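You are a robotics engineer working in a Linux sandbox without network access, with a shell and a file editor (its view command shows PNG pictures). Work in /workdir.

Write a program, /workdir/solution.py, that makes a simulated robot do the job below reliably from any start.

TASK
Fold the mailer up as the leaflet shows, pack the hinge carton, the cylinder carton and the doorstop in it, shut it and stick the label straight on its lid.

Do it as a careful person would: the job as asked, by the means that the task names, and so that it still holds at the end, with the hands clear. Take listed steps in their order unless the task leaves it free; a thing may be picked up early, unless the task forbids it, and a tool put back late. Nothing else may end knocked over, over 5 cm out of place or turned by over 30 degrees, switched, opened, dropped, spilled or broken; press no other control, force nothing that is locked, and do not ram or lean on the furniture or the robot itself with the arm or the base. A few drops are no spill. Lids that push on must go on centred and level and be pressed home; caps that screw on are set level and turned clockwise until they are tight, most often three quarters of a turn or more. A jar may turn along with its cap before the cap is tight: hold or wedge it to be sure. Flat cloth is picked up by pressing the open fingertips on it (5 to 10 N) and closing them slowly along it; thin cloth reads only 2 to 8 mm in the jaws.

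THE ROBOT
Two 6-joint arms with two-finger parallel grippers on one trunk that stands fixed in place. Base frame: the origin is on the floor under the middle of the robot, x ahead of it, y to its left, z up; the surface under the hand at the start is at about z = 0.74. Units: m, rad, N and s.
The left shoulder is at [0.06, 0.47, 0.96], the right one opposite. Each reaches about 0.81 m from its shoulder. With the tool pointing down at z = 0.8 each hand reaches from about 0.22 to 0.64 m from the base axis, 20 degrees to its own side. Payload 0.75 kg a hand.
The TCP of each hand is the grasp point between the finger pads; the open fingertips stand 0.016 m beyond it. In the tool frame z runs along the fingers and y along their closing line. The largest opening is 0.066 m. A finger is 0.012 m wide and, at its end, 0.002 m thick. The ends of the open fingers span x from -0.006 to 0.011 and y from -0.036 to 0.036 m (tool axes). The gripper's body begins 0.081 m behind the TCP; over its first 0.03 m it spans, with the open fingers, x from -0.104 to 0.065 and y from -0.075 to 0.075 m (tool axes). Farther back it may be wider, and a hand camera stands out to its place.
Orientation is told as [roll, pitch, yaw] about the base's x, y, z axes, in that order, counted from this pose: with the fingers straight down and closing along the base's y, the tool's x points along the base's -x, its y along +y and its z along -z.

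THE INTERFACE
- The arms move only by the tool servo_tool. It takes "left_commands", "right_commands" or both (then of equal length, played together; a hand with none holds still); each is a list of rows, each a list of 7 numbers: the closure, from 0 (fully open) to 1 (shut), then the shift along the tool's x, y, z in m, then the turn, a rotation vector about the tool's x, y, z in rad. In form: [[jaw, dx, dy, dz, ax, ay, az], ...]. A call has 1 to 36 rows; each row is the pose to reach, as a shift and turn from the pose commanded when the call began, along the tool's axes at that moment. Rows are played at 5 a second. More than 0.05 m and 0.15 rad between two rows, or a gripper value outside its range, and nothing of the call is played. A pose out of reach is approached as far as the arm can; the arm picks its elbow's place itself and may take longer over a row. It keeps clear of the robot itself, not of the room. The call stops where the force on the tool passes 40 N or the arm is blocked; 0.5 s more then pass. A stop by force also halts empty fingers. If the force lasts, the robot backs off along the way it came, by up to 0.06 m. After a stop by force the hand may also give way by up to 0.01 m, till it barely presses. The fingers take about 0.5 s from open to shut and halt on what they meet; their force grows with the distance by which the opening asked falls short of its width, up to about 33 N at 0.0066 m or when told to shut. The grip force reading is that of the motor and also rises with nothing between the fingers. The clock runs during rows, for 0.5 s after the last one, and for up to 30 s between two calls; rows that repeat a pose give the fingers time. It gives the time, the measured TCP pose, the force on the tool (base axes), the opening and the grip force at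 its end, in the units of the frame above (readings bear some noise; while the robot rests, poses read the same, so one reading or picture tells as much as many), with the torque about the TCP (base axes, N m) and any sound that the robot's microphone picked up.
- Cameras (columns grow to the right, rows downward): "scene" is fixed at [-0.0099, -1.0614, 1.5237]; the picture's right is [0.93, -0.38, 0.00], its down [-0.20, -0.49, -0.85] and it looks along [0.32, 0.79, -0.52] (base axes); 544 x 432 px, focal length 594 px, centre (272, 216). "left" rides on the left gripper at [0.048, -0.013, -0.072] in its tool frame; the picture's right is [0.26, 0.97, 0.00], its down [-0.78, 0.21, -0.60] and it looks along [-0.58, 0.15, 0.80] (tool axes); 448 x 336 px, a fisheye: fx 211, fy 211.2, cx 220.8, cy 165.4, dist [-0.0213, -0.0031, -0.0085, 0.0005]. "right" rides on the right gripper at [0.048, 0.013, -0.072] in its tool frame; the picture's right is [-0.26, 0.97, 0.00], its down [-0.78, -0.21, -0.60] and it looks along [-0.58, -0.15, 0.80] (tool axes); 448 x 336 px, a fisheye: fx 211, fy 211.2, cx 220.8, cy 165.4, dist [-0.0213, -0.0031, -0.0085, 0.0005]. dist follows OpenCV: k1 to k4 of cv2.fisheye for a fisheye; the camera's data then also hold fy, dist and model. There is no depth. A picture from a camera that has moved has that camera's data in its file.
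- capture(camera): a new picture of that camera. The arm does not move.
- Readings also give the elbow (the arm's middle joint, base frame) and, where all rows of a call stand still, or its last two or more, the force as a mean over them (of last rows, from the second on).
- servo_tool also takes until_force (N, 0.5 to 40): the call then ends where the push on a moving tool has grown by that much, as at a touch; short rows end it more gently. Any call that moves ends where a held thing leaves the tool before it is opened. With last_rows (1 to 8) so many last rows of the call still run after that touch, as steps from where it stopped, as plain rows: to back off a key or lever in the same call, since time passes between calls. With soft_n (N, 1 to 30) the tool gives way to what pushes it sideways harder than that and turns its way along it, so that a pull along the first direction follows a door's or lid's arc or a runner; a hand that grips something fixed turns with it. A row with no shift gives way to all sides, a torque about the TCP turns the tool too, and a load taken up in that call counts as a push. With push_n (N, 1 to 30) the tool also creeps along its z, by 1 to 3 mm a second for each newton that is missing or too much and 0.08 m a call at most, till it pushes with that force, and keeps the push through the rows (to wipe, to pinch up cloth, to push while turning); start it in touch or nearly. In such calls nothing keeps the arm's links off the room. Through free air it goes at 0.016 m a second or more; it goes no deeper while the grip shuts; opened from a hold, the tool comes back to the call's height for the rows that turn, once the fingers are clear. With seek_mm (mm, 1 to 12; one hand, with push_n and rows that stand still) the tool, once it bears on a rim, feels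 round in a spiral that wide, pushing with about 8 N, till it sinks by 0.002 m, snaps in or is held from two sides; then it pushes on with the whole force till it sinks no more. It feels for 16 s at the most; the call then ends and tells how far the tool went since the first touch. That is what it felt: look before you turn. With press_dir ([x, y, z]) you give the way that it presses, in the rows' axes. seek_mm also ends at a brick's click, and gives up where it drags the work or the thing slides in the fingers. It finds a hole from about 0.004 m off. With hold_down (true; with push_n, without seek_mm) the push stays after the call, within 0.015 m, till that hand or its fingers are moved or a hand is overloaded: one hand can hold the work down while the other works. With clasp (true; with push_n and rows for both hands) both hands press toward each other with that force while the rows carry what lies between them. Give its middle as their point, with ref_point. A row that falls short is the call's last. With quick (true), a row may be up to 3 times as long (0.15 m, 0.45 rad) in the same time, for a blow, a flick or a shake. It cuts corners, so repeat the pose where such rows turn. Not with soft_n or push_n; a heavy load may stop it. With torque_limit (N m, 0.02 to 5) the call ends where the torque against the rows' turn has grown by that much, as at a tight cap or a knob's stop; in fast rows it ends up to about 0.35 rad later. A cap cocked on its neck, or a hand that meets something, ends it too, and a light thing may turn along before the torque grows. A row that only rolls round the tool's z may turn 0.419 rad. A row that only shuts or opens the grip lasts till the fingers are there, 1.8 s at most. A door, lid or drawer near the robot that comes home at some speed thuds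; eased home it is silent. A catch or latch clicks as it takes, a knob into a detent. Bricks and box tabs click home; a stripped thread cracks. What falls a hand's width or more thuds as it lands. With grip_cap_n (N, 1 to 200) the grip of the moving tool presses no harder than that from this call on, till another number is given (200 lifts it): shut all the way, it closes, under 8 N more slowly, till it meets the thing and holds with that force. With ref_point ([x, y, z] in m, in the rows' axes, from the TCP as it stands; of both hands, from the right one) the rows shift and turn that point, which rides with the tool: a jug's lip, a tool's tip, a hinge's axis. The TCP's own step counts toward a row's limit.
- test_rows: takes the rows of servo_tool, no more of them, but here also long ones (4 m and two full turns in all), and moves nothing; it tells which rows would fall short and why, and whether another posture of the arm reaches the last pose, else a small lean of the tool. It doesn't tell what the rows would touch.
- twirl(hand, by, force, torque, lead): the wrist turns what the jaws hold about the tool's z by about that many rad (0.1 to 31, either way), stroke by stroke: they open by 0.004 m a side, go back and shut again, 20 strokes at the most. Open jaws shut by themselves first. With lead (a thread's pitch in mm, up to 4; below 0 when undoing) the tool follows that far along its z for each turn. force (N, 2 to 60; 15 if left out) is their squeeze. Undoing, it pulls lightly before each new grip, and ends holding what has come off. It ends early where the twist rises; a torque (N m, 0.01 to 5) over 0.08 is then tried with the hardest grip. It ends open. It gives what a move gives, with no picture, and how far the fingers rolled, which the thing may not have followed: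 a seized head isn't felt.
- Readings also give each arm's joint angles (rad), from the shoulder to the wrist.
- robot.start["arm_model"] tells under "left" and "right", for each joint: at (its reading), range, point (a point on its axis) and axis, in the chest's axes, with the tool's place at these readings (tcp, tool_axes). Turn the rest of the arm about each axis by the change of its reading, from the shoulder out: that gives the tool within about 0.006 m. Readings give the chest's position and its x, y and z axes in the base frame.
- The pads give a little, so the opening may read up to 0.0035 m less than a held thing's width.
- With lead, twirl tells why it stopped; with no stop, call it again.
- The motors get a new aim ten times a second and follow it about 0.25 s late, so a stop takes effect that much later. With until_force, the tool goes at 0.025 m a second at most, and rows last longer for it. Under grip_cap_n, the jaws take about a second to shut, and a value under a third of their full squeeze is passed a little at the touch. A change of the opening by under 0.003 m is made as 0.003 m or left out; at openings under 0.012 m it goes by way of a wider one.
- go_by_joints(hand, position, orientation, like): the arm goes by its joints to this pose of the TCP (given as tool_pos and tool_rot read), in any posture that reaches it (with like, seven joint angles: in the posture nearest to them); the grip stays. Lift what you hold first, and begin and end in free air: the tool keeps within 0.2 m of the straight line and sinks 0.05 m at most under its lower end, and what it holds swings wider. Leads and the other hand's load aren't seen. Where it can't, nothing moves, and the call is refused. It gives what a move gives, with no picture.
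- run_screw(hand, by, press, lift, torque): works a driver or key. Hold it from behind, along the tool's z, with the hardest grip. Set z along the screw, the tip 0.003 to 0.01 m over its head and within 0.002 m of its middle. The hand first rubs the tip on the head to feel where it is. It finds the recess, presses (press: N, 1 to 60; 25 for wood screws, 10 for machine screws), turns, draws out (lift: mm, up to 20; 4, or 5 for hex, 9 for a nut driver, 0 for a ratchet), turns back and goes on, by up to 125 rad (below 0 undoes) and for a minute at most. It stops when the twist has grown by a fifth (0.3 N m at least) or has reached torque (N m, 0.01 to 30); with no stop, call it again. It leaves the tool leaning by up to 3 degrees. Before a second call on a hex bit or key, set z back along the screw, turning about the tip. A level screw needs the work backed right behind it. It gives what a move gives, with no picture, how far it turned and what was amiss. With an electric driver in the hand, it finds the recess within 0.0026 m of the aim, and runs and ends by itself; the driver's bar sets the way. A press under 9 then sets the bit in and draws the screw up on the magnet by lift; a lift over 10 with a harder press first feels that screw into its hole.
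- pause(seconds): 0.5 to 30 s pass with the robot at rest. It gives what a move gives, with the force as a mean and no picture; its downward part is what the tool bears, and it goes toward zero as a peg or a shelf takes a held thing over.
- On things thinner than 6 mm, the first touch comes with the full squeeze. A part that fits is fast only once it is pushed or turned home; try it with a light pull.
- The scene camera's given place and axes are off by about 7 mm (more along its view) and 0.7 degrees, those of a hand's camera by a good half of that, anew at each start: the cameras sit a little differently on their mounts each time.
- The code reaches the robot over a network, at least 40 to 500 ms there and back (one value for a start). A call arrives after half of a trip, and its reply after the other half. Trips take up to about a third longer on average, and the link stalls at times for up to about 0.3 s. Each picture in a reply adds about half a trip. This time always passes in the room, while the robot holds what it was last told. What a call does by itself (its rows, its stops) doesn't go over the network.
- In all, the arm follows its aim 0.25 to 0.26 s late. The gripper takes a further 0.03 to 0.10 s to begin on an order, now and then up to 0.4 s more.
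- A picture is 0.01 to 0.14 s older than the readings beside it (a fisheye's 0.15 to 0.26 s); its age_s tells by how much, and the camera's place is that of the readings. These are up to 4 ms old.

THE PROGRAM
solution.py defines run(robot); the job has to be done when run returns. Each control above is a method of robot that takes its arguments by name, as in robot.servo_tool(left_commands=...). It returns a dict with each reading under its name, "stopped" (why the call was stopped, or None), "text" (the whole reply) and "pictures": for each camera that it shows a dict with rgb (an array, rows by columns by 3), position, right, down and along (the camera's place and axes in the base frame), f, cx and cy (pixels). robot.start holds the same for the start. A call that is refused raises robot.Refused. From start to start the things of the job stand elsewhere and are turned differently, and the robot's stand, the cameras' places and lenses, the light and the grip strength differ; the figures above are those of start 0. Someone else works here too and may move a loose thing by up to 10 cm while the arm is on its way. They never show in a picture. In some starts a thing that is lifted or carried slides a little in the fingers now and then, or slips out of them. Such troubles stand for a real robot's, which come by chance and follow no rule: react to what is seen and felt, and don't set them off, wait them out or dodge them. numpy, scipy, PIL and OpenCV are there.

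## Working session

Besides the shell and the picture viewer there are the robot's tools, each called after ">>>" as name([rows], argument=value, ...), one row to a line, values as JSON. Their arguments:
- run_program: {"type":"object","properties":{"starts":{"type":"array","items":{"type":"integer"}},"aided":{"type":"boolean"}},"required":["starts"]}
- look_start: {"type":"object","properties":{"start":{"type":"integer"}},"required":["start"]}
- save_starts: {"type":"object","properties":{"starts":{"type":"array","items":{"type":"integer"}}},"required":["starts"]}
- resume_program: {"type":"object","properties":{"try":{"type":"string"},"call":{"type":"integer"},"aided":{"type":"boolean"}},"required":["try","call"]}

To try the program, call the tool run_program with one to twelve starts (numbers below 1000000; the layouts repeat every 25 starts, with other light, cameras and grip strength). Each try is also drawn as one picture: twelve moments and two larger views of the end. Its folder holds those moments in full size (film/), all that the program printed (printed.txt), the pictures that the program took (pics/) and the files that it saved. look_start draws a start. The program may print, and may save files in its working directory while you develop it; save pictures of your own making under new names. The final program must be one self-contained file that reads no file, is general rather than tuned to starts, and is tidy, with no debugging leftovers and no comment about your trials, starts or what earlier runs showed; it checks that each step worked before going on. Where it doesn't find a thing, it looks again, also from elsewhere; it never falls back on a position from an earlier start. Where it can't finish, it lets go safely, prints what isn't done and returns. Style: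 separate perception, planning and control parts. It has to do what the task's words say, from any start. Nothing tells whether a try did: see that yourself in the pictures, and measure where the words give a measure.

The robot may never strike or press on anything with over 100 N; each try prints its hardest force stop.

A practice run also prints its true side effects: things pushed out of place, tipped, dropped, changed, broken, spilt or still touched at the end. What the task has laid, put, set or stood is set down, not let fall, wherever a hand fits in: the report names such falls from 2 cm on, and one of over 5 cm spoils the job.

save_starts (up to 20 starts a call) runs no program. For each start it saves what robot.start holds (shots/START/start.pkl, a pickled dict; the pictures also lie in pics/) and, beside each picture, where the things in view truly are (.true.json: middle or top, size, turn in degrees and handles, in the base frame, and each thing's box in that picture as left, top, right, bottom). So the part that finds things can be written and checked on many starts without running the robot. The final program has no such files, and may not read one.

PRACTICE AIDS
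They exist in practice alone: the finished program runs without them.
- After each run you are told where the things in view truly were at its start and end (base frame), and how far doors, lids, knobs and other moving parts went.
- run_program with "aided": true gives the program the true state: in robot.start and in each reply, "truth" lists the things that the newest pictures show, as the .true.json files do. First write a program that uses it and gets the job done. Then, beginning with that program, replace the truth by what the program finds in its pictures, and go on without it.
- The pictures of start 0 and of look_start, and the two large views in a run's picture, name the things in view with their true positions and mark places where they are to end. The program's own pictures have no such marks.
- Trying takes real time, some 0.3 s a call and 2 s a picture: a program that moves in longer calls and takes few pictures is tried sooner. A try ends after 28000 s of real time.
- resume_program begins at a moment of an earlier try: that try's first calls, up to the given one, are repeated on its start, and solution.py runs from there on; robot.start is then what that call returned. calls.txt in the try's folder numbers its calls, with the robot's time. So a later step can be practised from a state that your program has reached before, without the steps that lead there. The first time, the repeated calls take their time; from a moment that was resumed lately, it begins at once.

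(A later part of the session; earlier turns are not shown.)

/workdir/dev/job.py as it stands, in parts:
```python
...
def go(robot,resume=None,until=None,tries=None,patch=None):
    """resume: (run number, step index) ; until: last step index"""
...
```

View /workdir/tmp/m.png

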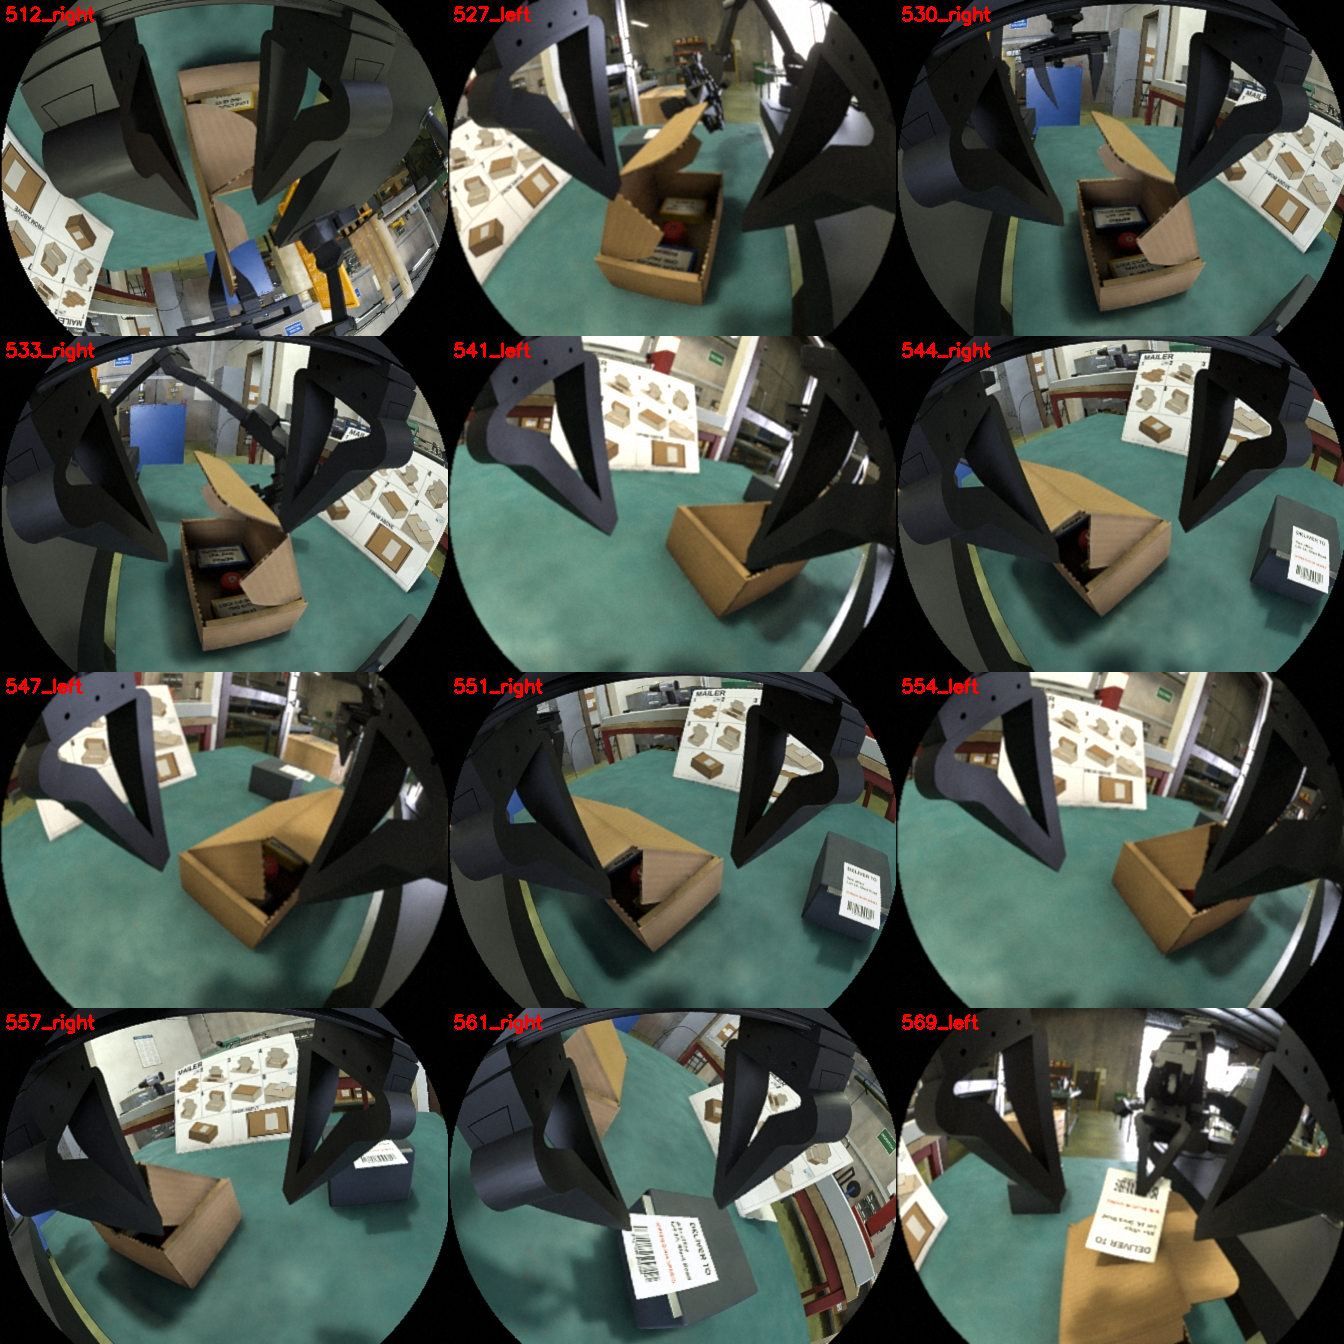

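```bash
cd /workdir; cat > solution.py <<'E'
import sys; sys.path.insert(0,'/workdir/dev')
from job import *
def run(robot): go(robot,until=0)
E
grep -n "def scan" -A26 src/b_perception.py | sed -n 1,62p; grep -h -A12 "== 15 shut" runs/095_start1{26,35,36,41,45}/log.txt | grep -v "idle\|^--\|== 1[56]\|label\|stick" | sed -E 's/ (LfE|LbE|Lo|RfE|RbE|Ltop|Li|Ro|Ri|Rtop)=[^ ]*//g' | cut -c1-150
```

```text
572:    def scan(self, views, shapes, expected):
573-        """Try some sets of angles (degrees) for creases, and keep the one that the views bear out best."""
574-        def likeness(angles):
575-            mailer = self.mailer.folded(angles)
576-            total = -min(sum(abs(angle - expected.degrees(name)) for name, angle in angles.items()) / 10, 2.5)
577-            for view in views:
578-                edges = Edges(mailer, view, RIM.moved_by[:, [HINGES.index(name) for name in angles]].any(1))
579-                total += (edges.strength(view, np.arange(-2.5, 2.6, 0.5)).max(1) - 0.3).sum()
580-                total += view.overlap(mailer.outlines()) / 60
581-            return total
582-
583-        self.expect(max(shapes, key=likeness), 4)
584-
585:    def scan_side(self, views, hand, expected):
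586-        """Find how far a side stands up and how far its end is curled; the first crease of the curl gives first."""
587-        self.scan(views, [{f"{hand} outer": outer, f"{hand} top": min(curl, top), f"{hand} inner": max(curl - top, 0)}
588-                          for outer in range(0, 91, 10) for curl in range(0, 181, 12) for top in [45 + (curl > 140) * 36]], expected)
589-
590-    def refit(self, views, doubtful, loose, reach):
591-        """Fit the mailer anew after it has been handled, and may have slid by up to `reach`. `doubtful` lists the
592-        angles that some creases may have; `loose` names those that may have given a little. Return the share found."""
593-        expected = self.mailer
594-        sides = [hand for hand in HANDS if f"{hand} inner" in doubtful]
595-        for _ in range(1 + len(sides)):
596-            for hand in sides:
597-                self.scan_side(views, hand, expected)
598-            self.search(views, reach, reach * 6)
599-            self.loosen(creases={**dict.fromkeys(loose, 6), **dict.fromkeys(doubtful, 12)})
600-            for view in views:
601-                self.observe(view)
602-        for name, angles in doubtful.items():
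603-            self.scan(views, [{name: angle} for angle in angles], expected)
604-        self.loosen(0.003, DEG, dict.fromkeys(loose, 3))
605-        return np.mean([self.observe(view) for view in views])
606-
607-    def observe_flat(self, view):
608-        """As observe, for the flat blank and a camera whose pose may still be far off."""
609-        self.place(view)
610-        x, y, yaw = self.x[:3]
611-        seen, _ = match_blank([view], yaw + np.arange(-10, 11, 2.5) * DEG, within((x, y), 0.06))
    481 shut_lid:678<attempt:191 l at[64. 29. 31.] off[-1.  1. -2.] o54.2 Fz-5
  [482] shut_lid:679<attempt:191 r 0.79 [370.  -4.   0.] d[-2. -2. -1.] lid=27 tuck=43 Lw=87 Rw=85
    484 shut_lid:683<attempt:191 r at[-46.  19.  81.] off[1. 3. 6.] o39.7 Fz3
    485 shut_lid:684<attempt:191 r at[-48.  18.  67.] off[-0.  2.  5.] o39.7 Fz3
  [493] shut_lid:682<attempt:191 lr 0.84 0.92 [370.  -4.  -0.] d[-3. -3. -1.] lid=90 tuck=85/89 Lw=89 Rw=89
    456 shut_lid:678<attempt:191 l at[65. 30. 30.] off[ 0.  2. -3.] o53.8 Fz-6
  [457] shut_lid:679<attempt:191 r 0.82 [371.  11.   1.] d[1. 3. 1.] lid=27 tuck=44 Lw=86 Rw=85
    459 shut_lid:683<attempt:191 r at[-46.  18.  78.] off[0. 2. 3.] o40.3 Fz2
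    460 shut_lid:684<attempt:191 r at[-47.  18.  65.] off[0. 2. 3.] o40.1 Fz5
  [468] shut_lid:682<attempt:191 lr 0.89 0.82 [371.  10.   0.] d[0. 1. 0.] lid=98/91 tuck=81/88! Lw=89 Rw=89
    506 shut_lid:678<attempt:191 l at[65. 32. 28.] off[ 0.  4. -5.] o54.2 Fz-6
  [507] shut_lid:679<attempt:191 r 0.68 [377.   1.   1.] d[4. 2. 0.] lid=27 tuck=45 Lw=85 Rw=86
    509 shut_lid:683<attempt:191 r at[-46.  19.  79.] off[0. 3. 4.] o38.9 Fz2
    510 shut_lid:684<attempt:191 r at[-47.  18.  66.] off[0. 2. 4.] o38.4 Fz5
  [518] shut_lid:682<attempt:191 lr 0.89 0.82 [377.   0.   1.] d[4. 0. 0.] lid=97/91 tuck=80/88! Lw=89 Rw=89
    474 shut_lid:678<attempt:191 l at[65. 43. 30.] off[ 0.  1. -3.] o46.4 Fz-6
  [475] shut_lid:679<attempt:191 r 0.75 [377.  -3.  -1.] d[ 2.  0. -0.] lid=28 tuck=43 Lw=86 Rw=85
    477 shut_lid:683<attempt:191 r at[-47.  17.  78.] off[-1.  1.  3.] o39.8 Fz3
    478 shut_lid:684<attempt:191 r at[-48.  17.  65.] off[-1.  1.  3.] o39.6 Fz3
  [486] shut_lid:682<attempt:191 lr 0.86 0.81 [377.  -2.  -1.] d[ 1. -1.  0.] lid=93 tuck=84/88 Lw=89 Rw=89
    492 shut_lid:678<attempt:191 l at[67. 28. 31.] off[ 2.  0. -2.] o53.7 Fz-5
  [493] shut_lid:679<attempt:191 r 0.78 [361.  17.   1.] d[-0. -0.  0.] lid=27 tuck=44 Lw=87 Rw=88
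    495 shut_lid:683<attempt:191 r at[-46.  16.  78.] off[-0.  0.  3.] o40.5 Fz3
    496 shut_lid:684<attempt:191 r at[-48.  16.  65.] off[-1. -0.  3.] o40.3 Fz3
  [504] shut_lid:682<attempt:191 lr 0.81 0.87 [362.  16.   1.] d[ 1. -1. -0.] lid=91 tuck=85/88 Lw=89 Rw=89
```

>>> run_program(starts=[320], aided=true)

```text
start 320: the program ran to its end; ended at 34 s after 21 calls; force stops 0; side effects: none; picture: runs/104_start320/film.png
truly, at the start (base frame, m): mailer middle [0.316, 0.049, 0.741], turned -76.0 degrees; hinge carton middle [0.299, 0.436, 0.749], turned -178.0 degrees; mailer inside top [0.32, 0.05, 0.743], turned -76.0 degrees; cylinder carton middle [0.606, 0.296, 0.75], turned -104.0 degrees; doorstop middle [0.389, 0.311, 0.75], turned -89.0 degrees; label middle [0.463, -0.264, 0.815], turned -81.0 degrees; mailer right outer wall middle [0.348, -0.082, 0.741], turned to 0.0 degrees (shut 90.0, open 0.0); mailer back wall middle [0.407, 0.071, 0.741], turned to -0.0 degrees (shut 90.0, open 0.0); mailer right back ear middle [0.435, -0.053, 0.741], turned to 0.0 degrees (shut 90.0, open 0.0); mailer right wall top middle [0.356, -0.116, 0.741], turned to 0.0 degrees (shut 90.0, open 0.0); mailer front wall middle [0.226, 0.027, 0.741], turned to 0.0 degrees (shut 90.0, open 0.0); mailer right front ear middle [0.257, -0.096, 0.741], turned to -0.0 degrees (shut 90.0, open 0.0); mailer right inner wall middle [0.364, -0.149, 0.741], turned to 0.0 degrees (shut 90.0, open 0.0); mailer lid middle [0.495, 0.092, 0.741], turned to -0.0 degrees (shut 90.0, open 0.0); mailer right lid wing middle [0.523, -0.02, 0.741], turned to 0.0 degrees (shut 90.0, open 0.0); mailer left outer wall middle [0.284, 0.18, 0.741], turned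 to 0.0 degrees (shut 90.0, open 0.0)
truly, at the end (base frame, m): mailer middle [0.316, 0.049, 0.741], turned -76.0 degrees; hinge carton middle [0.299, 0.436, 0.749], turned -178.0 degrees; mailer inside top [0.32, 0.05, 0.743], turned -76.0 degrees; cylinder carton middle [0.606, 0.296, 0.75], turned -104.0 degrees; doorstop middle [0.389, 0.311, 0.75], turned -89.0 degrees; label middle [0.463, -0.264, 0.815], turned -81.0 degrees; mailer left outer wall middle [0.284, 0.18, 0.741], turned to 0.0 degrees (shut 90.0, open 0.0); mailer left wall top middle [0.276, 0.214, 0.741], turned to 0.0 degrees (shut 90.0, open 0.0); mailer right front ear middle [0.257, -0.096, 0.741], turned to -0.0 degrees (shut 90.0, open 0.0); mailer right outer wall middle [0.348, -0.082, 0.741], turned to 0.0 degrees (shut 90.0, open 0.0); mailer left inner wall middle [0.268, 0.248, 0.741], turned to 0.0 degrees (shut 90.0, open 0.0); mailer right wall top middle [0.356, -0.116, 0.741], turned to 0.0 degrees (shut 90.0, open 0.0); mailer left front ear middle [0.197, 0.151, 0.741], turned to -0.0 degrees (shut 90.0, open 0.0); mailer right inner wall middle [0.364, -0.149, 0.741], turned to 0.0 degrees (shut 90.0, open 0.0); mailer left back ear middle [0.375, 0.194, 0.741], turned to 0.0 degrees (shut 90.0, open 0.0); mailer front wall middle [0.226, 0.027, 0.741], turned to 0.0 degrees (shut 90.0, open 0.0)
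truly, parts that move: mailer right outer wall turns from 90 (shut) to 0 (open) degrees: 0 at the start, 0 to 0 on the way, 0 at the end; mailer back wall turns from 90 (shut) to 0 (open) degrees: -0 at the start, -0 to -0 on the way, -0 at the end; mailer right back ear turns from 90 (shut) to 0 (open) degrees: 0 at the start, 0 to 0 on the way, 0 at the end; mailer right wall top turns from 90 (shut) to 0 (open) degrees: 0 at the start, 0 to 0 on the way, 0 at the end; mailer front wall turns from 90 (shut) to 0 (open) degrees: 0 at the start, 0 to 0 on the way, 0 at the end; mailer right front ear turns from 90 (shut) to 0 (open) degrees: -0 at the start, -0 to -0 on the way, -0 at the end; mailer right inner wall turns from 90 (shut) to 0 (open) degrees: 0 at the start, 0 to 0 on the way, 0 at the end; mailer lid turns from 90 (shut) to 0 (open) degrees: -0 at the start, -0 to -0 on the way, -0 at the end
until
```

```bash
cd /workdir && cp tmp/solution_103.py solution.py && ls && ls runs | tail -5 && wc -l src/*.py && cat dev/x302.py && cat dev/job.py
```

```text
dev
pics
runs
shots
solution.py
src
start0
tmp
103_start316
103_start317
103_start320
103_start323
104_start320
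   380 src/a_geometry.py
   615 src/b_perception.py
   252 src/c_control.py
   693 src/d_planning.py
   803 src/e_job.py
  2743 total
import sys; sys.path.insert(0,'/workdir/dev')
from job import *
def setup(robot,run,place,roll=2.0,ck='7'):
    job,n=pickle.load(open(f'/workdir/runs/{run}/ck_{ck}.pkl','rb')); rig=job.rig; rig.robot=Logged(robot,n); JOB[0]=job
    rig._read(robot.start); e=job.estimator
    e.expect_place(np.array(place),.002,.01); e.expect({'front':88,'back':86,'left outer':90,'left top':68,'left inner':111},2)
    draw=ear_clamp(50,roll)[1]
    for h,hold in (('left',job.placed('left',SIDE_FOLD.squeeze[1])),('right',rig.pressing('right',job.placed('right',draw[-1]),10))):
        a=rig.arms[h]; a.aim=e.joints_for(h,hold,a.q); a.lag=a.band(a.aim)[0]; a.command=a.kinematics.forward(a.aim+a.lag); a.jaw=closure(hold.opening); a.touching=True
    return job
def rocks(job,holds):
    for hold in holds:
        if 'click' not in job.rig.heard: job.stroke('left',[hold],spin=.15,touching=True,rest=2)
    log('  heard:',job.rig.heard)
def spy(job):
    st=Job.stroke; S=SIDE_FOLD
    def stroke(s,hand,holds,*a,**k):
        if holds is S.squeeze: mark(s,'sq'); truth(s,'before',('right','scene'))
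        st(s,hand,holds,*a,**k)
        if holds is S.squeeze or (len(holds)==1 and any(holds[0] is r for r in S.rock)): truth(s,'rock',('right','scene'))
    Job.stroke=stroke
"""dev: run the job with logging against the truth, checkpoints and recorded views"""
import sys,traceback; sys.path.insert(0,'/workdir/dev')
import harness; from harness import *
LOG=[None]
def log(*a,**k):
    if LOG[0] is None: LOG[0]=open('log.txt','w')
    print(*a,**k,file=LOG[0],flush=True)
sol.print=harness.print=log
Sites.__getstate__=lambda s:{k:v for k,v in s.__dict__.items() if k!='steps'}
Sites.__setstate__=lambda s,d:s.__dict__.update({'stand':d['fixed'][:1],'things':[d['fixed']],**d},steps=STEPS)
AB=lambda n:n.replace('left ','L').replace('right ','R').replace(' ear','E').replace('front','f').replace('back','b').replace('outer','o').replace('inner','i').replace('wing','w')
def tangles(f):
    A={k:v['now'] for k,v in f.items() if 'now' in v}
    m=f.get('mailer')
    if m and m['tilt']<2:
        R=turn(-EZ*(m['yaw']+90)*DEG)
        def ang(part):
            for h in HANDS:
                e=f.get(f'{h} {part}')
                if e and 'axis' in e:
                    a=R@np.array(e['axis'])*SIDE[h]; return a
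        a=ang('front ear')
        if a is not None: A.setdefault('front',np.arctan2(-a[2],a[0])/DEG)
        a=ang('back ear')
        if a is not None: A.setdefault('back',np.arctan2(a[2],a[0])/DEG)
        a=ang('wing')
        if a is not None:
            t=np.arctan2(a[2],a[0])/DEG; t+=360*(t<-90)
            if 'back' in A: A.setdefault('lid',t-A['back'])
    return A
def caller(skip=('move','stroke','goto','travel','observe','view_from','rise','check','see','inspect','changing','stand_by')):
    return '<'.join([f'{f.name}:{f.lineno}' for f in traceback.extract_stack() if 'e_job' in f.filename and f.name not in skip+('achieve','work')][::-1][:2])
look0=Rig.look; VIEWS=[]
def look(s,name):
    s.robot.fresh={}; v=look0(s,name); v.truth=dict(s.robot.fresh); v.no=s.robot.n; return v
Rig.look=look
def report(job,views,ok):
    m=job.mailer; T={}
    for v in views: T.update(v.truth or {})
    out=f'  [{job.rig.robot.n}] {caller()} {"".join(v.name[0] for v in views)} {"" if ok else "LOST "}{" ".join("%.2f"%x for x in SH[-len(views):])} {np.round(m.place*[1e3,1e3,57.3])}'
    if 'mailer' in T:
        t=T['mailer']; out+=f" d{np.round(np.r_[m.place[:2]*1e3-np.array(t['centre'][:2])*1e3,wrap(m.place[2]-(t['yaw']+90)*DEG)/DEG])}"+(f" TILT{t['tilt']}" if t['tilt']>1 else '')
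    A=tangles(T)
    for k in HINGES:
        e,t=m.degrees(k),A.get(k)
        if k in job.locked and (t is None or abs(t-e)<4): continue
        if abs(e)>2 or (t is not None and abs(t)>2): out+=f' {AB(k)}={e:.0f}'+('' if t is None else '' if abs(t-e)<2.5 else f'/{t:.0f}'+('!' if abs(t-e)>7 else ''))+('?' if t is None else '')
    log(out)
SH=[]; obs0=Estimator.observe
def eobs(s,*a): SH.append(obs0(s,*a)); return SH[-1]
Estimator.observe=eobs
wobs=Worker.observe
def observe(s,views,*a,**k):
    prior=(s.estimator.x.copy(),s.estimator.P.copy()); ok=wobs(s,views,*a,**k); report(s,views,ok)
    pickle.dump((views,prior,s.estimator,caller(),ok),open(f'obs_{s.rig.robot.n:04d}.pkl','wb')); return ok
Worker.observe=observe
refit0=Estimator.refit; JOB=[None]
def refit(s,views,doubtful,loose,reach):
    prior=(s.x.copy(),s.P.copy()); r=refit0(s,views,doubtful,loose,reach)
    if JOB[0]:
        report(JOB[0],views,r>.6); s.args=(doubtful,loose,reach); pickle.dump((views,prior,s,'inspect'+caller(),True),open(f'obs_{JOB[0].rig.robot.n:04d}.pkl','wb'))
    return r
Estimator.refit=refit
fit0=Thing.fit
def fit(s,views,place,*a,**k):
    r=fit0(s,views,place,*a,**k); T={}
    for v in views: T.update(getattr(v,'truth',None) or {})
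    t=T.get(s.name); d=''
    if t and s.place is not None: d=f" d{np.round(np.r_[s.place[:2]*1e3-np.array(t['centre'][:2])*1e3,wrap(s.place[2]-(t['yaw']+90*(s.name=='label'))*DEG,np.pi)/DEG*(not s.round)])} z{t['centre'][2]} t{t['tilt']}"
    log(f'  fit {s.name} {r:.2f} {None if s.place is None else np.round(s.place*[1e3,1e3,57.3])}{d}')
    if len(views)<3: pickle.dump((views,s,place),open(f'fit_{views[-1].no:04d}.pkl','wb'))
    return r
Thing.fit=fit
match0=Thing.match
def match(s,views,plane,place):
    p,r=match0(s,views,plane,place)
    if s.name=='label' and 'fit' not in [f.name for f in traceback.extract_stack()]:
        T={}
        for v in views: T.update(v.truth or {})
        t=T.get('label'); m=T.get('mailer'); log(f"  label {r:.2f} {np.round(p*[1e3,1e3,57.3],1)} true {t and (t['centre'],t['yaw'],t['tilt'])} {m and (m['centre'],m['yaw'])}")
        pickle.dump((views,s,plane,p),open(f'label_{views[-1].no:04d}.pkl','wb'))
    return p,r
Thing.match=match
send0=Rig._send
def send(s,steps,options):
    r=send0(s,steps,options); h=list(steps[0])[0]; a=s.arms[h]
    if a.touching or r or len(steps)==3:
        B=s.estimator.mailer.base; log(f'    {s.robot.n} {caller()} {"".join(k[0] for k in steps[0])} at{np.round(B.inverse()(s.tip(h).p)*1e3)} off{np.round(B.R.T@(s.tip(h).p-s.aim(h).p)*1e3)} o{a.opening*1e3:.1f} Fz{a.force[2]:.0f}')
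    for k in HANDS:
        if k not in steps[0]:
            z=s.tip(k).p.copy()
            if k in LAST and np.linalg.norm(z-LAST[k])>.0015: log(f'    {s.robot.n} idle {k} moved {np.round((z-LAST[k])*1e3)} Fz{s.arms[k].force[2]:.0f}')
        LAST[k]=s.tip(k).p.copy()
    return r
LAST={}
def peek(job,tag,cams=('scene','left','right')):
    r=job.rig.robot; r.fresh={}
    for c in cams: cv2.imwrite(f'peek_{tag}_{c}.png',np.asarray(r.capture(camera=c)['pictures'][c]['rgb'])[...,::-1])
    m=r.fresh.get('mailer'); log(f'  PEEK {tag}',m and (m['centre'],m['yaw']+90,m['tilt']),' '.join(f'{AB(k)}={v:.0f}' for k,v in tangles(r.fresh).items() if abs(v)>1))
Rig._send=send
felt0=Rig.felt
def felt(s,h,z):
    b=s.tip(h).p[2]; felt0(s,h,z); log(f'    felt {h} {(s.tip(h).p[2]-b)*1e3:.1f}')
Rig.felt=felt
class Done(BaseException): pass
def go(robot,resume=None,until=None,tries=None,patch=None):
    """resume: (run number, step index) ; until: last step index"""
    t0=time.time()
    if resume:
        c=[pickle.load(open(glob.glob(f'/workdir/runs/{a}/ck_{b}.pkl')[0],'rb')) for a,b in (resume if isinstance(resume,list) else [resume])]
        for (j,_),(a,b) in zip(c,resume if isinstance(resume,list) else [resume]): j.run=a
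        job,n=min(c,key=lambda j:sum(np.abs(np.array(robot.start[h+'_joint angles'])[Kinematics.JOINTS]-j[0].rig.arms[h].q).sum() for h in HANDS)); job.rig.robot=Logged(robot,n); job.__dict__.setdefault('load',dict.fromkeys(HANDS)); job.__dict__.setdefault('clamp_roll',2.0); job.rig.__dict__.setdefault('gains',{k:colour_gains(cv2.imread(f'/workdir/runs/{job.run}/pics/000_{k}.png')[...,::-1]) for k in ('scene',)+HANDS}) if not hasattr(job.rig,'gains') else 0
    else: job=Job(Logged(robot))
    JOB[0]=job
    if tries: job.TRIES=tries
    if patch: patch(job)
    names=list(job.steps()); att=Job.attempt; S=[]
    def attempt(s,name):
        k=names.index(name); a=s.tries[name]
        if until is not None and k>until: raise Done
        r=s.rig.robot; s.rig.robot=None; pickle.dump((s,r.n),open(f'ck_{k}{"abcdef"[a-1] if a else ""}.pkl','wb')); s.rig.robot=r
        log(f'== {k} {name} {"AGAIN " if a else ""}call {r.n} t={r.time:.0f} real {time.time()-t0:.0f}')
        if a: S.append(f'{k}x{a+1}')
        att(s,name)
    Job.attempt=attempt
    try: job.work(); job.withdraw(); left=job.undone(); res=f'FAILED at {left[0]}' if left else 'complete'
    except Done: res='until'
    except Exception: log(traceback.format_exc()); res='CRASH '+traceback.format_exc()[-300:]
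    r=job.rig.robot; job.rig.robot=None; pickle.dump((job,r.n),open('ck_end.pkl','wb'))
    log(f'== end {res} call {r.n} t={r.time:.0f} real {time.time()-t0:.0f}'); print(res,*S)
def mark(job,tag):
    r=job.rig.robot; job.rig.robot=None; pickle.dump((job,r.n),open(f'ck_{tag}.pkl','wb')); job.rig.robot=r; log(f'== mark {tag} call {r.n}')
def truth(job,tag,cams=('scene','left')):
    r=job.rig.robot; r.fresh={}
    for c in cams: cv2.imwrite(f'peek_{tag}_{c}.png',np.asarray(r.capture(camera=c)['pictures'][c]['rgb'])[...,::-1])
    m=r.fresh.get('mailer'); log(f'  TRUE {tag}',m and (m['centre'],m['yaw']+90,m['tilt']),' '.join(f'{AB(k)}={v:.1f}' for k,v in tangles(r.fresh).items() if abs(v)>1))
```

```bash
cd /workdir && grep -n "def \|^class " src/e_job.py && sed -n '/def changing/,/^    def [a-z_]*(self/p' src/e_job.py | head -80
```

```text
10:class Worker:
13:    def __init__(self, robot):
22:    def estimator(self):
26:    def mailer(self):
29:    def loose(self, but=None):
33:    def placed(self, hand, hold):
37:    def obstacles(self, hand):
42:    def travel(self, hand, goal):
55:    def goto(self, hand, hold):
58:    def move(self, hand, holds, speed=0.14, newtons=0, **options):
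64:    def stroke(self, hand, holds, speed=0.14, newtons=0, **options):
68:    def check(stop):
72:    def easiest(self, hand, ways):
76:    def rise(self, hand, by=0.07):
79:    def let_go(self):
93:    def lock(self, angles):
98:    def observe(self, views):
110:    def see(self, hand, slide=0.004):
120:    def unlocked(self):
125:    def stand_by(self, hand, holds=VIEWPOINTS):
133:    def stand_back(self, hand):
136:    def view_from(self, hand, holds=VIEWPOINTS):
141:    def inspect(self, doubtful, viewpoints=VIEWPOINTS, least=None):
156:class Job(Worker):
162:    def __init__(self, robot):
168:    def steps(self):
184:    def undone(self):
187:    def work(self):
192:    def attempt(self, name):
206:    def recover(self, setback):
220:    def withdraw(self):
232:    def changing(self, outcome, doubtful=None, viewpoints=VIEWPOINTS):
247:    def survey(self, attempt):
284:    def relocate(self, thing, views):
299:    def pick(self, thing):
323:    def put(self, hold, above):
335:    def put_back(self):
340:    def park(self, course):
345:        def room(points):
352:    def clear_way(self, course):
360:    def prepare(self, step):
372:    def drag(self, site):
402:    def pinch_wall(self, pinch):
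410:    def release_wall(self):
415:    def tow(self, site):
429:    def hold_down(self, hand, hold, newtons):
437:    def prise(self, work, ear):
456:    def fold_wall(self, wall, attempt):
478:    def fold_ear(self, hand, wall, attempt):
494:    def pinch_front(self, hand):
507:    def curl(self, hand):
511:    def get_under(self, hand):
521:    def roll(self, hand, stand):
538:    def crease_left_side(self):
554:    def clamp_walls(self, onto, draw):
568:    def roll_left_side(self, attempt):
597:    def roll_right_side(self, attempt):
618:    def pack(self, thing, attempt):
643:    def pinch_lid(self, hand):
655:    def fold_wing(self, hand, attempt):
670:    def fold_tuck(self, attempt):
686:    def shut_lid(self, attempt):
705:    def take_label(self, grip):
725:    def return_label(self):
733:    def label_slip(self, grip):
748:    def lay_label(self):
757:        def fitted(holds):
771:    def find_label_on_lid(self):
777:    def stick_label(self, attempt):
798:def run(robot):
    def changing(self, outcome, doubtful=None, viewpoints=VIEWPOINTS):
        """Round a piece of handling that should bring creases to the angles in `outcome`: afterwards,
        also after a setback, the hands come away and look at what has become of the mailer."""
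        before = {name: self.mailer.degrees(name) for name in outcome}
        try:
            yield
        except Setback as setback:
            self.recover(setback)
        self.estimator.expect(outcome, 6)
        spans = {name: sorted((before[name], outcome[name])) for name in outcome}
        self.inspect({**{name: np.arange(low - 10, high + 15, 5) for name, (low, high) in spans.items()},
                      **(doubtful or {})}, viewpoints)

    # ---- finding things ----

    def survey(self, attempt):
```

```bash
cd /workdir && sed -n 90,245p src/e_job.py && sed -n 640,803p src/e_job.py
```

```text
                        self.rig.move({hand: way}, 0.06)
                        break

    def lock(self, angles):
        """Take note that some creases can no longer move."""
        self.estimator.expect(angles, 1)
        self.locked |= set(angles)

    def observe(self, views):
        """Fit the mailer to views, searching for it if need be. Return whether it was found."""
        before = self.estimator.x, self.estimator.P
        for reach in (0, 0.02, 0.06):
            self.estimator.x, self.estimator.P = before[0].copy(), before[1].copy()
            if reach:
                self.estimator.search(views, reach, reach * 5)
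            if np.mean([self.estimator.observe(view) for view in views]) > (0.65 if reach else 0.5):
                return True
        self.estimator.x, self.estimator.P = before
        return False

    def see(self, hand, slide=0.004):
        """Align a hand with the mailer by its own camera. Tell if the mailer has moved since the hand set out."""
        before = self.mailer.base
        self.estimator.loosen(slide, slide * 5, dict.fromkeys(self.unlocked(), 2))
        view = self.rig.look(hand)
        found = self.observe([view]) or self.estimator.observe(view) > 0.33
        shift, spin = before.gap(self.mailer.base)
        if shift > 0.02 or spin > 8 * DEG or not found:
            raise Setback("the mailer has moved")

    def unlocked(self):
        """The creases that have been folded, or bear weight, and may still give."""
        return [name for name in HINGES if name not in self.locked
                and abs(self.mailer.degrees("back" if name == "lid" else name)) > 3]

    def stand_by(self, hand, holds=VIEWPOINTS):
        """Go to the first of some holds that the hand can get to."""
        for hold in holds:
            goal = self.placed(hand, hold)
            if slack(self.estimator, hand, [goal]) > 0.1 and self.obstacles(hand).clearance(goal) > 0.02:
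                with contextlib.suppress(Setback):
                    return self.travel(hand, goal)

    def stand_back(self, hand):
        self.travel(hand, LOOKOUTS[0].sided(hand).moved(on_table(0, 0, 0)))

    def view_from(self, hand, holds=VIEWPOINTS):
        self.stand_by(hand, holds)
        self.rig.wait()
        return self.rig.look(hand)

    def inspect(self, doubtful, viewpoints=VIEWPOINTS, least=None):
        """Look the mailer over with both hands. `doubtful` lists the angles that some creases may have.
        Where one seems folded less than `least` tells, take a second look from elsewhere."""
        doubtful = {name: angles for name, angles in doubtful.items() if name not in self.locked}
        before, views = (self.estimator.x, self.estimator.P), []
        for k in range(3):
            self.estimator.x, self.estimator.P = before[0].copy(), before[1].copy()
            views += [self.view_from(hand, (viewpoints + VIEWPOINTS)[k:]) for hand in HANDS]
            if self.estimator.refit(views, doubtful, self.unlocked(), 0.012 + 0.025 * k) < 0.6 - 0.07 * k:
                views = []
            elif k or all(self.mailer.degrees(name) > angle for name, angle in (least or {}).items()):
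                return views
        raise Setback("the mailer is not to be made out")


class Job(Worker):
    """The steps of the work. Each is checked by eye, and tried again if it has not worked."""

    TRIES, SLIPS = 4, 12        # goes at each step; slips from the hand that do not count as one
    SLOTS = {"hinge carton": 38, "cylinder carton": -43, "doorstop": -6}

    def __init__(self, robot):
        super().__init__(robot)
        self.done, self.tries, self.slips = set(), collections.Counter(), 0
        self.sites = self.table = None
        self.clamp_roll = 0.5       # degrees; trimmed when the clamp on the ears turns out lopsided

    def steps(self):
        """Each step's name, and a function that has one go at it and tells whether it has worked."""
        steps = {"find everything": self.survey}
        for wall in ("back", "front"):
            steps[f"fold the {wall} wall"] = functools.partial(self.fold_wall, wall)
        for hand in HANDS:
            for wall in ("front", "back"):
                steps[f"fold the {hand} {wall} ear"] = functools.partial(self.fold_ear, hand, wall)
        steps["roll the left side"], steps["roll the right side"] = self.roll_left_side, self.roll_right_side
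        for thing in self.things:
            steps[f"pack the {thing.name}"] = functools.partial(self.pack, thing)
        for hand in HANDS:
            steps[f"fold the {hand} wing"] = functools.partial(self.fold_wing, hand)
        return {**steps, "fold the tuck flap": self.fold_tuck, "shut the lid": self.shut_lid,
                "stick the label on": self.stick_label}

    def undone(self):
        return [name for name in self.steps() if name not in self.done]

    def work(self):
        """Have a go at the first step that is not done, till all are, or one has been tried too often."""
        while self.undone() and self.tries[self.undone()[0]] < self.TRIES:
            self.attempt(self.undone()[0])

    def attempt(self, name):
        try:
            if self.steps()[name](self.tries[name]):
                self.done.add(name)
        except (Setback, ValueError) as setback:        # the latter where a search has nothing to choose from
            with contextlib.suppress(Setback, ValueError):
                self.recover(setback)
                if self.sites:
                    self.inspect({})
            if isinstance(setback, Dropped) and self.slips < self.SLIPS:
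                self.slips += 1
                return
        self.tries[name] += 1

    def recover(self, setback):
        """Get the hands out of the work, and keep in mind what has gone wrong."""
        print(f"Setback: {setback}.")
        if isinstance(setback, Dropped):
            hand = "right" if self.load["right"] else "left"
            if hand == "left" and self.load[hand]:
                self.load[hand].thing.place[:2] = self.rig.tip(hand).p[:2]
            self.load[hand] = None
        if CRAMPED in str(setback) and self.sites:
            self.sites.shun_stand(0.01)
        self.let_go()
        if self.load["left"]:
            self.put_back()

    def withdraw(self):
        """Leave the bench with nothing in the hands, and both of them clear of the work."""
        with contextlib.suppress(Setback):
            if self.load["left"]:
                self.put_back()
            if self.load["right"]:
                self.return_label()
        for hand in HANDS:
            with contextlib.suppress(Setback):
                self.stand_back(hand)

    @contextlib.contextmanager
    def changing(self, outcome, doubtful=None, viewpoints=VIEWPOINTS):
        """Round a piece of handling that should bring creases to the angles in `outcome`: afterwards,
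        also after a setback, the hands come away and look at what has become of the mailer."""
        before = {name: self.mailer.degrees(name) for name in outcome}
        try:
            yield
        except Setback as setback:
            self.recover(setback)
        self.estimator.expect(outcome, 6)
        spans = {name: sorted((before[name], outcome[name])) for name in outcome}
        self.inspect({**{name: np.arange(low - 10, high + 15, 5) for name, (low, high) in spans.items()},
                      **(doubtful or {})}, viewpoints)

    # ---- finding things ----

    # ---- shutting the lid ----

    def pinch_lid(self, hand):
        """Hold the upright lid by its top. Return a function that lets go of it."""
        way = self.easiest(hand, TOP_PINCHES)
        self.goto(hand, way[0])
        self.see(hand)
        self.stroke(hand, way[1:])
        self.rig.settle(hand, self.placed(hand, way[-1]))
        if not 0.0006 < self.rig.grip(hand, SHUT, grip_cap_n=200) < 0.006:
            raise Setback("the lid is not between the fingers")
        self.estimator.expect({"lid": 0, "tuck": 0}, 2)
        return functools.partial(self.stroke, hand, [hold.opened(0.04) for hold in way[::-1]], 0.2)

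    def fold_wing(self, hand, attempt):
        wing = f"{hand} wing"
        self.prepare("box")
        self.stand_by(hand)
        release = self.pinch_lid(OTHER[hand])
        self.see(hand)
        there, back = wing_sweep(174 + 3 * attempt)
        self.goto(hand, there[0])
        with self.changing({wing: 85}):
            self.stroke(hand, there[1:], 0.07)
            self.stroke(hand, back, 0.12)
            self.estimator.expect({wing: 85}, 6)
            release()
        return self.mailer.degrees(wing) > 80 - 2 * attempt

    def fold_tuck(self, attempt):
        release = self.pinch_lid("left")
        self.goto("right", TUCK_TAKE[0])
        self.see("right")
        with self.changing({"lid": 27, "tuck": 42}, viewpoints=[TUCK_VIEW]):
            self.stroke("right", TUCK_TAKE[1:], 0.06)
            self.rig.settle("right", self.placed("right", TUCK_TAKE[-1]))
            if not 0.0006 < self.rig.grip("right", SHUT) < 0.006:
                raise Setback("the tuck flap is not between the fingers")
            release()
            self.goto("left", at((-10, 200, 190), leaning(-70, 35, -90), 0))
            self.stroke("right", TUCK_FOLD, 0.06, spin=0.45, touching=True, rest=1)
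            self.stroke("right", TUCK_LEAVE[:1], rest=1)
            self.stroke("right", TUCK_LEAVE[1:], 0.08)
        return self.mailer.degrees("tuck") > 28

    def shut_lid(self, attempt):
        behind, backstop = self.easiest("left", BACKSTOPS)
        self.goto("left", behind)
        self.stroke("left", [backstop], 0.04, touching=True, rest=1)
        self.see("right", 0.003)
        fold, shut = lid_cradle(self.mailer.degrees("lid"), 45)
        self.goto("right", fold[0])
        with self.changing({"lid": 91, "tuck": 89}):
            self.stroke("right", fold[1:] + shut[:2], 0.04, touching=True)
            self.stroke("right", shut[2:], 0.03, 6, rest=2)
            self.stroke("right", [shut[2].backed(0.06)], 0.06)
            self.estimator.expect(SHUT_LID, 2)
            self.stroke("left", [behind, behind.backed(0.06)], 0.06)
        if self.mailer.degrees("lid") > 84:
            self.lock(SHUT_LID)
        return "lid" in self.locked

    # ---- the label ----

    def take_label(self, grip):
        """Pinch the label's free end and peel it off the feeder."""
        label = self.label
        under, pinch, peel = grip.take(label.level / MM)
        self.travel("right", under[0].moved(on_table(*label.place)))
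        self.rig.wait()
        if label.fit([self.rig.look("right")], label.place) < 0.5:
            self.stand_back("right")
            self.rig.wait()
            if label.find([self.rig.look("right")], within(label.place, 0.14)) < 0.5:
                raise Setback("the label is not on the feeder")
            label.place[2] = wrap(label.place[2], np.pi)
            self.travel("right", under[0].moved(on_table(*label.place)))
        feeder = on_table(*label.place)
        self.move("right", [hold.moved(feeder) for hold in under[:2]], 0.08)
        self.move("right", [under[2].moved(feeder)], 0.04, rest=1)
        self.move("right", [hold.moved(feeder) for hold in pinch], 0.03, rest=3)
        self.load["right"] = Load(label, grip)
        self.move("right", [hold.moved(feeder) for hold in peel], 0.04)

    def return_label(self):
        """Lay the label back on the feeder."""
        grip, feeder = self.load["right"].grasp, on_table(*self.label.place)
        over, down = grip.lay(self.label.level / MM)
        self.travel("right", over.shifted(EZ * 0.03).moved(feeder))
        self.load["right"] = None
        self.move("right", [hold.moved(feeder) for hold in [over] + down + grip.leave(self.label.level / MM)], 0.03)

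    def label_slip(self, grip):
        """How the label sits in the pinch, as the change of the hand's pose that makes up for it."""
        base = self.mailer.base
        showings = [holds for holds in grip.showings()
                    if min(slack(self.estimator, hand, [hold.moved(base)]) for hand, hold in zip(HANDS[::-1], holds)) > 0.1]
        for shown, viewpoint in showings[:3]:
            self.travel("right", shown.moved(base))
            view = self.view_from("left", [viewpoint])
            place, share = self.label.match([view], self.rig.tip("right") @ grip.in_hand(), np.zeros(3))
            self.stand_by("left", VIEWPOINTS[1:])
            if share > 0.6:
                return grip.in_hand() @ in_plane(*place).inverse() @ grip.in_hand().inverse()
        self.load["right"] = None
        raise Setback("the label is not in the hand")

    def lay_label(self):
        """Lay the label on the lid, far end first; the left hand keeps the mailer in place as the right one leaves."""
        grip = self.load["right"].grasp
        over, down = grip.lay(LID_LEVEL)
        slip = self.label_slip(grip)
        self.travel("right", over.shifted(EZ * 0.03).moved(self.mailer.base @ LABEL_SPOT))
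        self.see("right")
        spot = self.mailer.base @ LABEL_SPOT

        def fitted(holds):
            return [Hold(spot @ hold @ slip, hold.opening) for hold in holds]

        self.move("right", fitted([over]), 0.06)
        self.rig.settle("right", fitted([over])[0])
        self.move("right", fitted(down), 0.03, touching=True, rest=1)
        self.load["right"] = None
        above, near, bearing = self.easiest("left", LID_HOLDS)
        self.goto("left", above)
        self.stroke("left", [near])
        self.stroke("left", [bearing], 0.03, 10)
        self.move("right", fitted(grip.leave(LID_LEVEL)), 0.03)
        self.rise("left", 0.05)

    def find_label_on_lid(self):
        """The label's place in the mailer's frame, or None if it is not on the lid."""
        views = self.inspect({})
        place, share = self.label.match(views, self.mailer.base.shifted(EZ * LID_LEVEL * MM), np.r_[LABEL_SPOT.p[:2], 0])
        return place if share > 0.5 else None

    def stick_label(self, attempt):
        if not self.load["right"] and self.find_label_on_lid() is None:
            self.stand_by("left", VIEWPOINTS[2:])
            self.take_label(label_grips(self.estimator, self.label, self.mailer.base)[attempt])
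        if self.load["right"]:
            self.lay_label()
        place = self.find_label_on_lid()
        if place is None:
            return False
        self.stand_by("left", VIEWPOINTS[1:])
        spot = self.mailer.base @ in_plane(*place)
        self.travel("right", DABS[0].shifted(EZ * 0.03).moved(spot))
        for dab in DABS:
            dab = dab.moved(spot)
            self.move("right", [dab.shifted(EZ * 0.012)], 0.1)
            self.move("right", [dab], 0.04, 5)
            self.move("right", [dab.shifted(EZ * 0.012)], 0.06)
        place = self.find_label_on_lid()
        return place is not None and abs(place[2]) < 8 * DEG


def run(robot):
    job = Job(robot)
    job.work()
    job.withdraw()
    undone = job.undone()
    print(f"Not done: {', '.join(undone)}." if undone else "The mailer is folded, packed, shut and labelled.")
```

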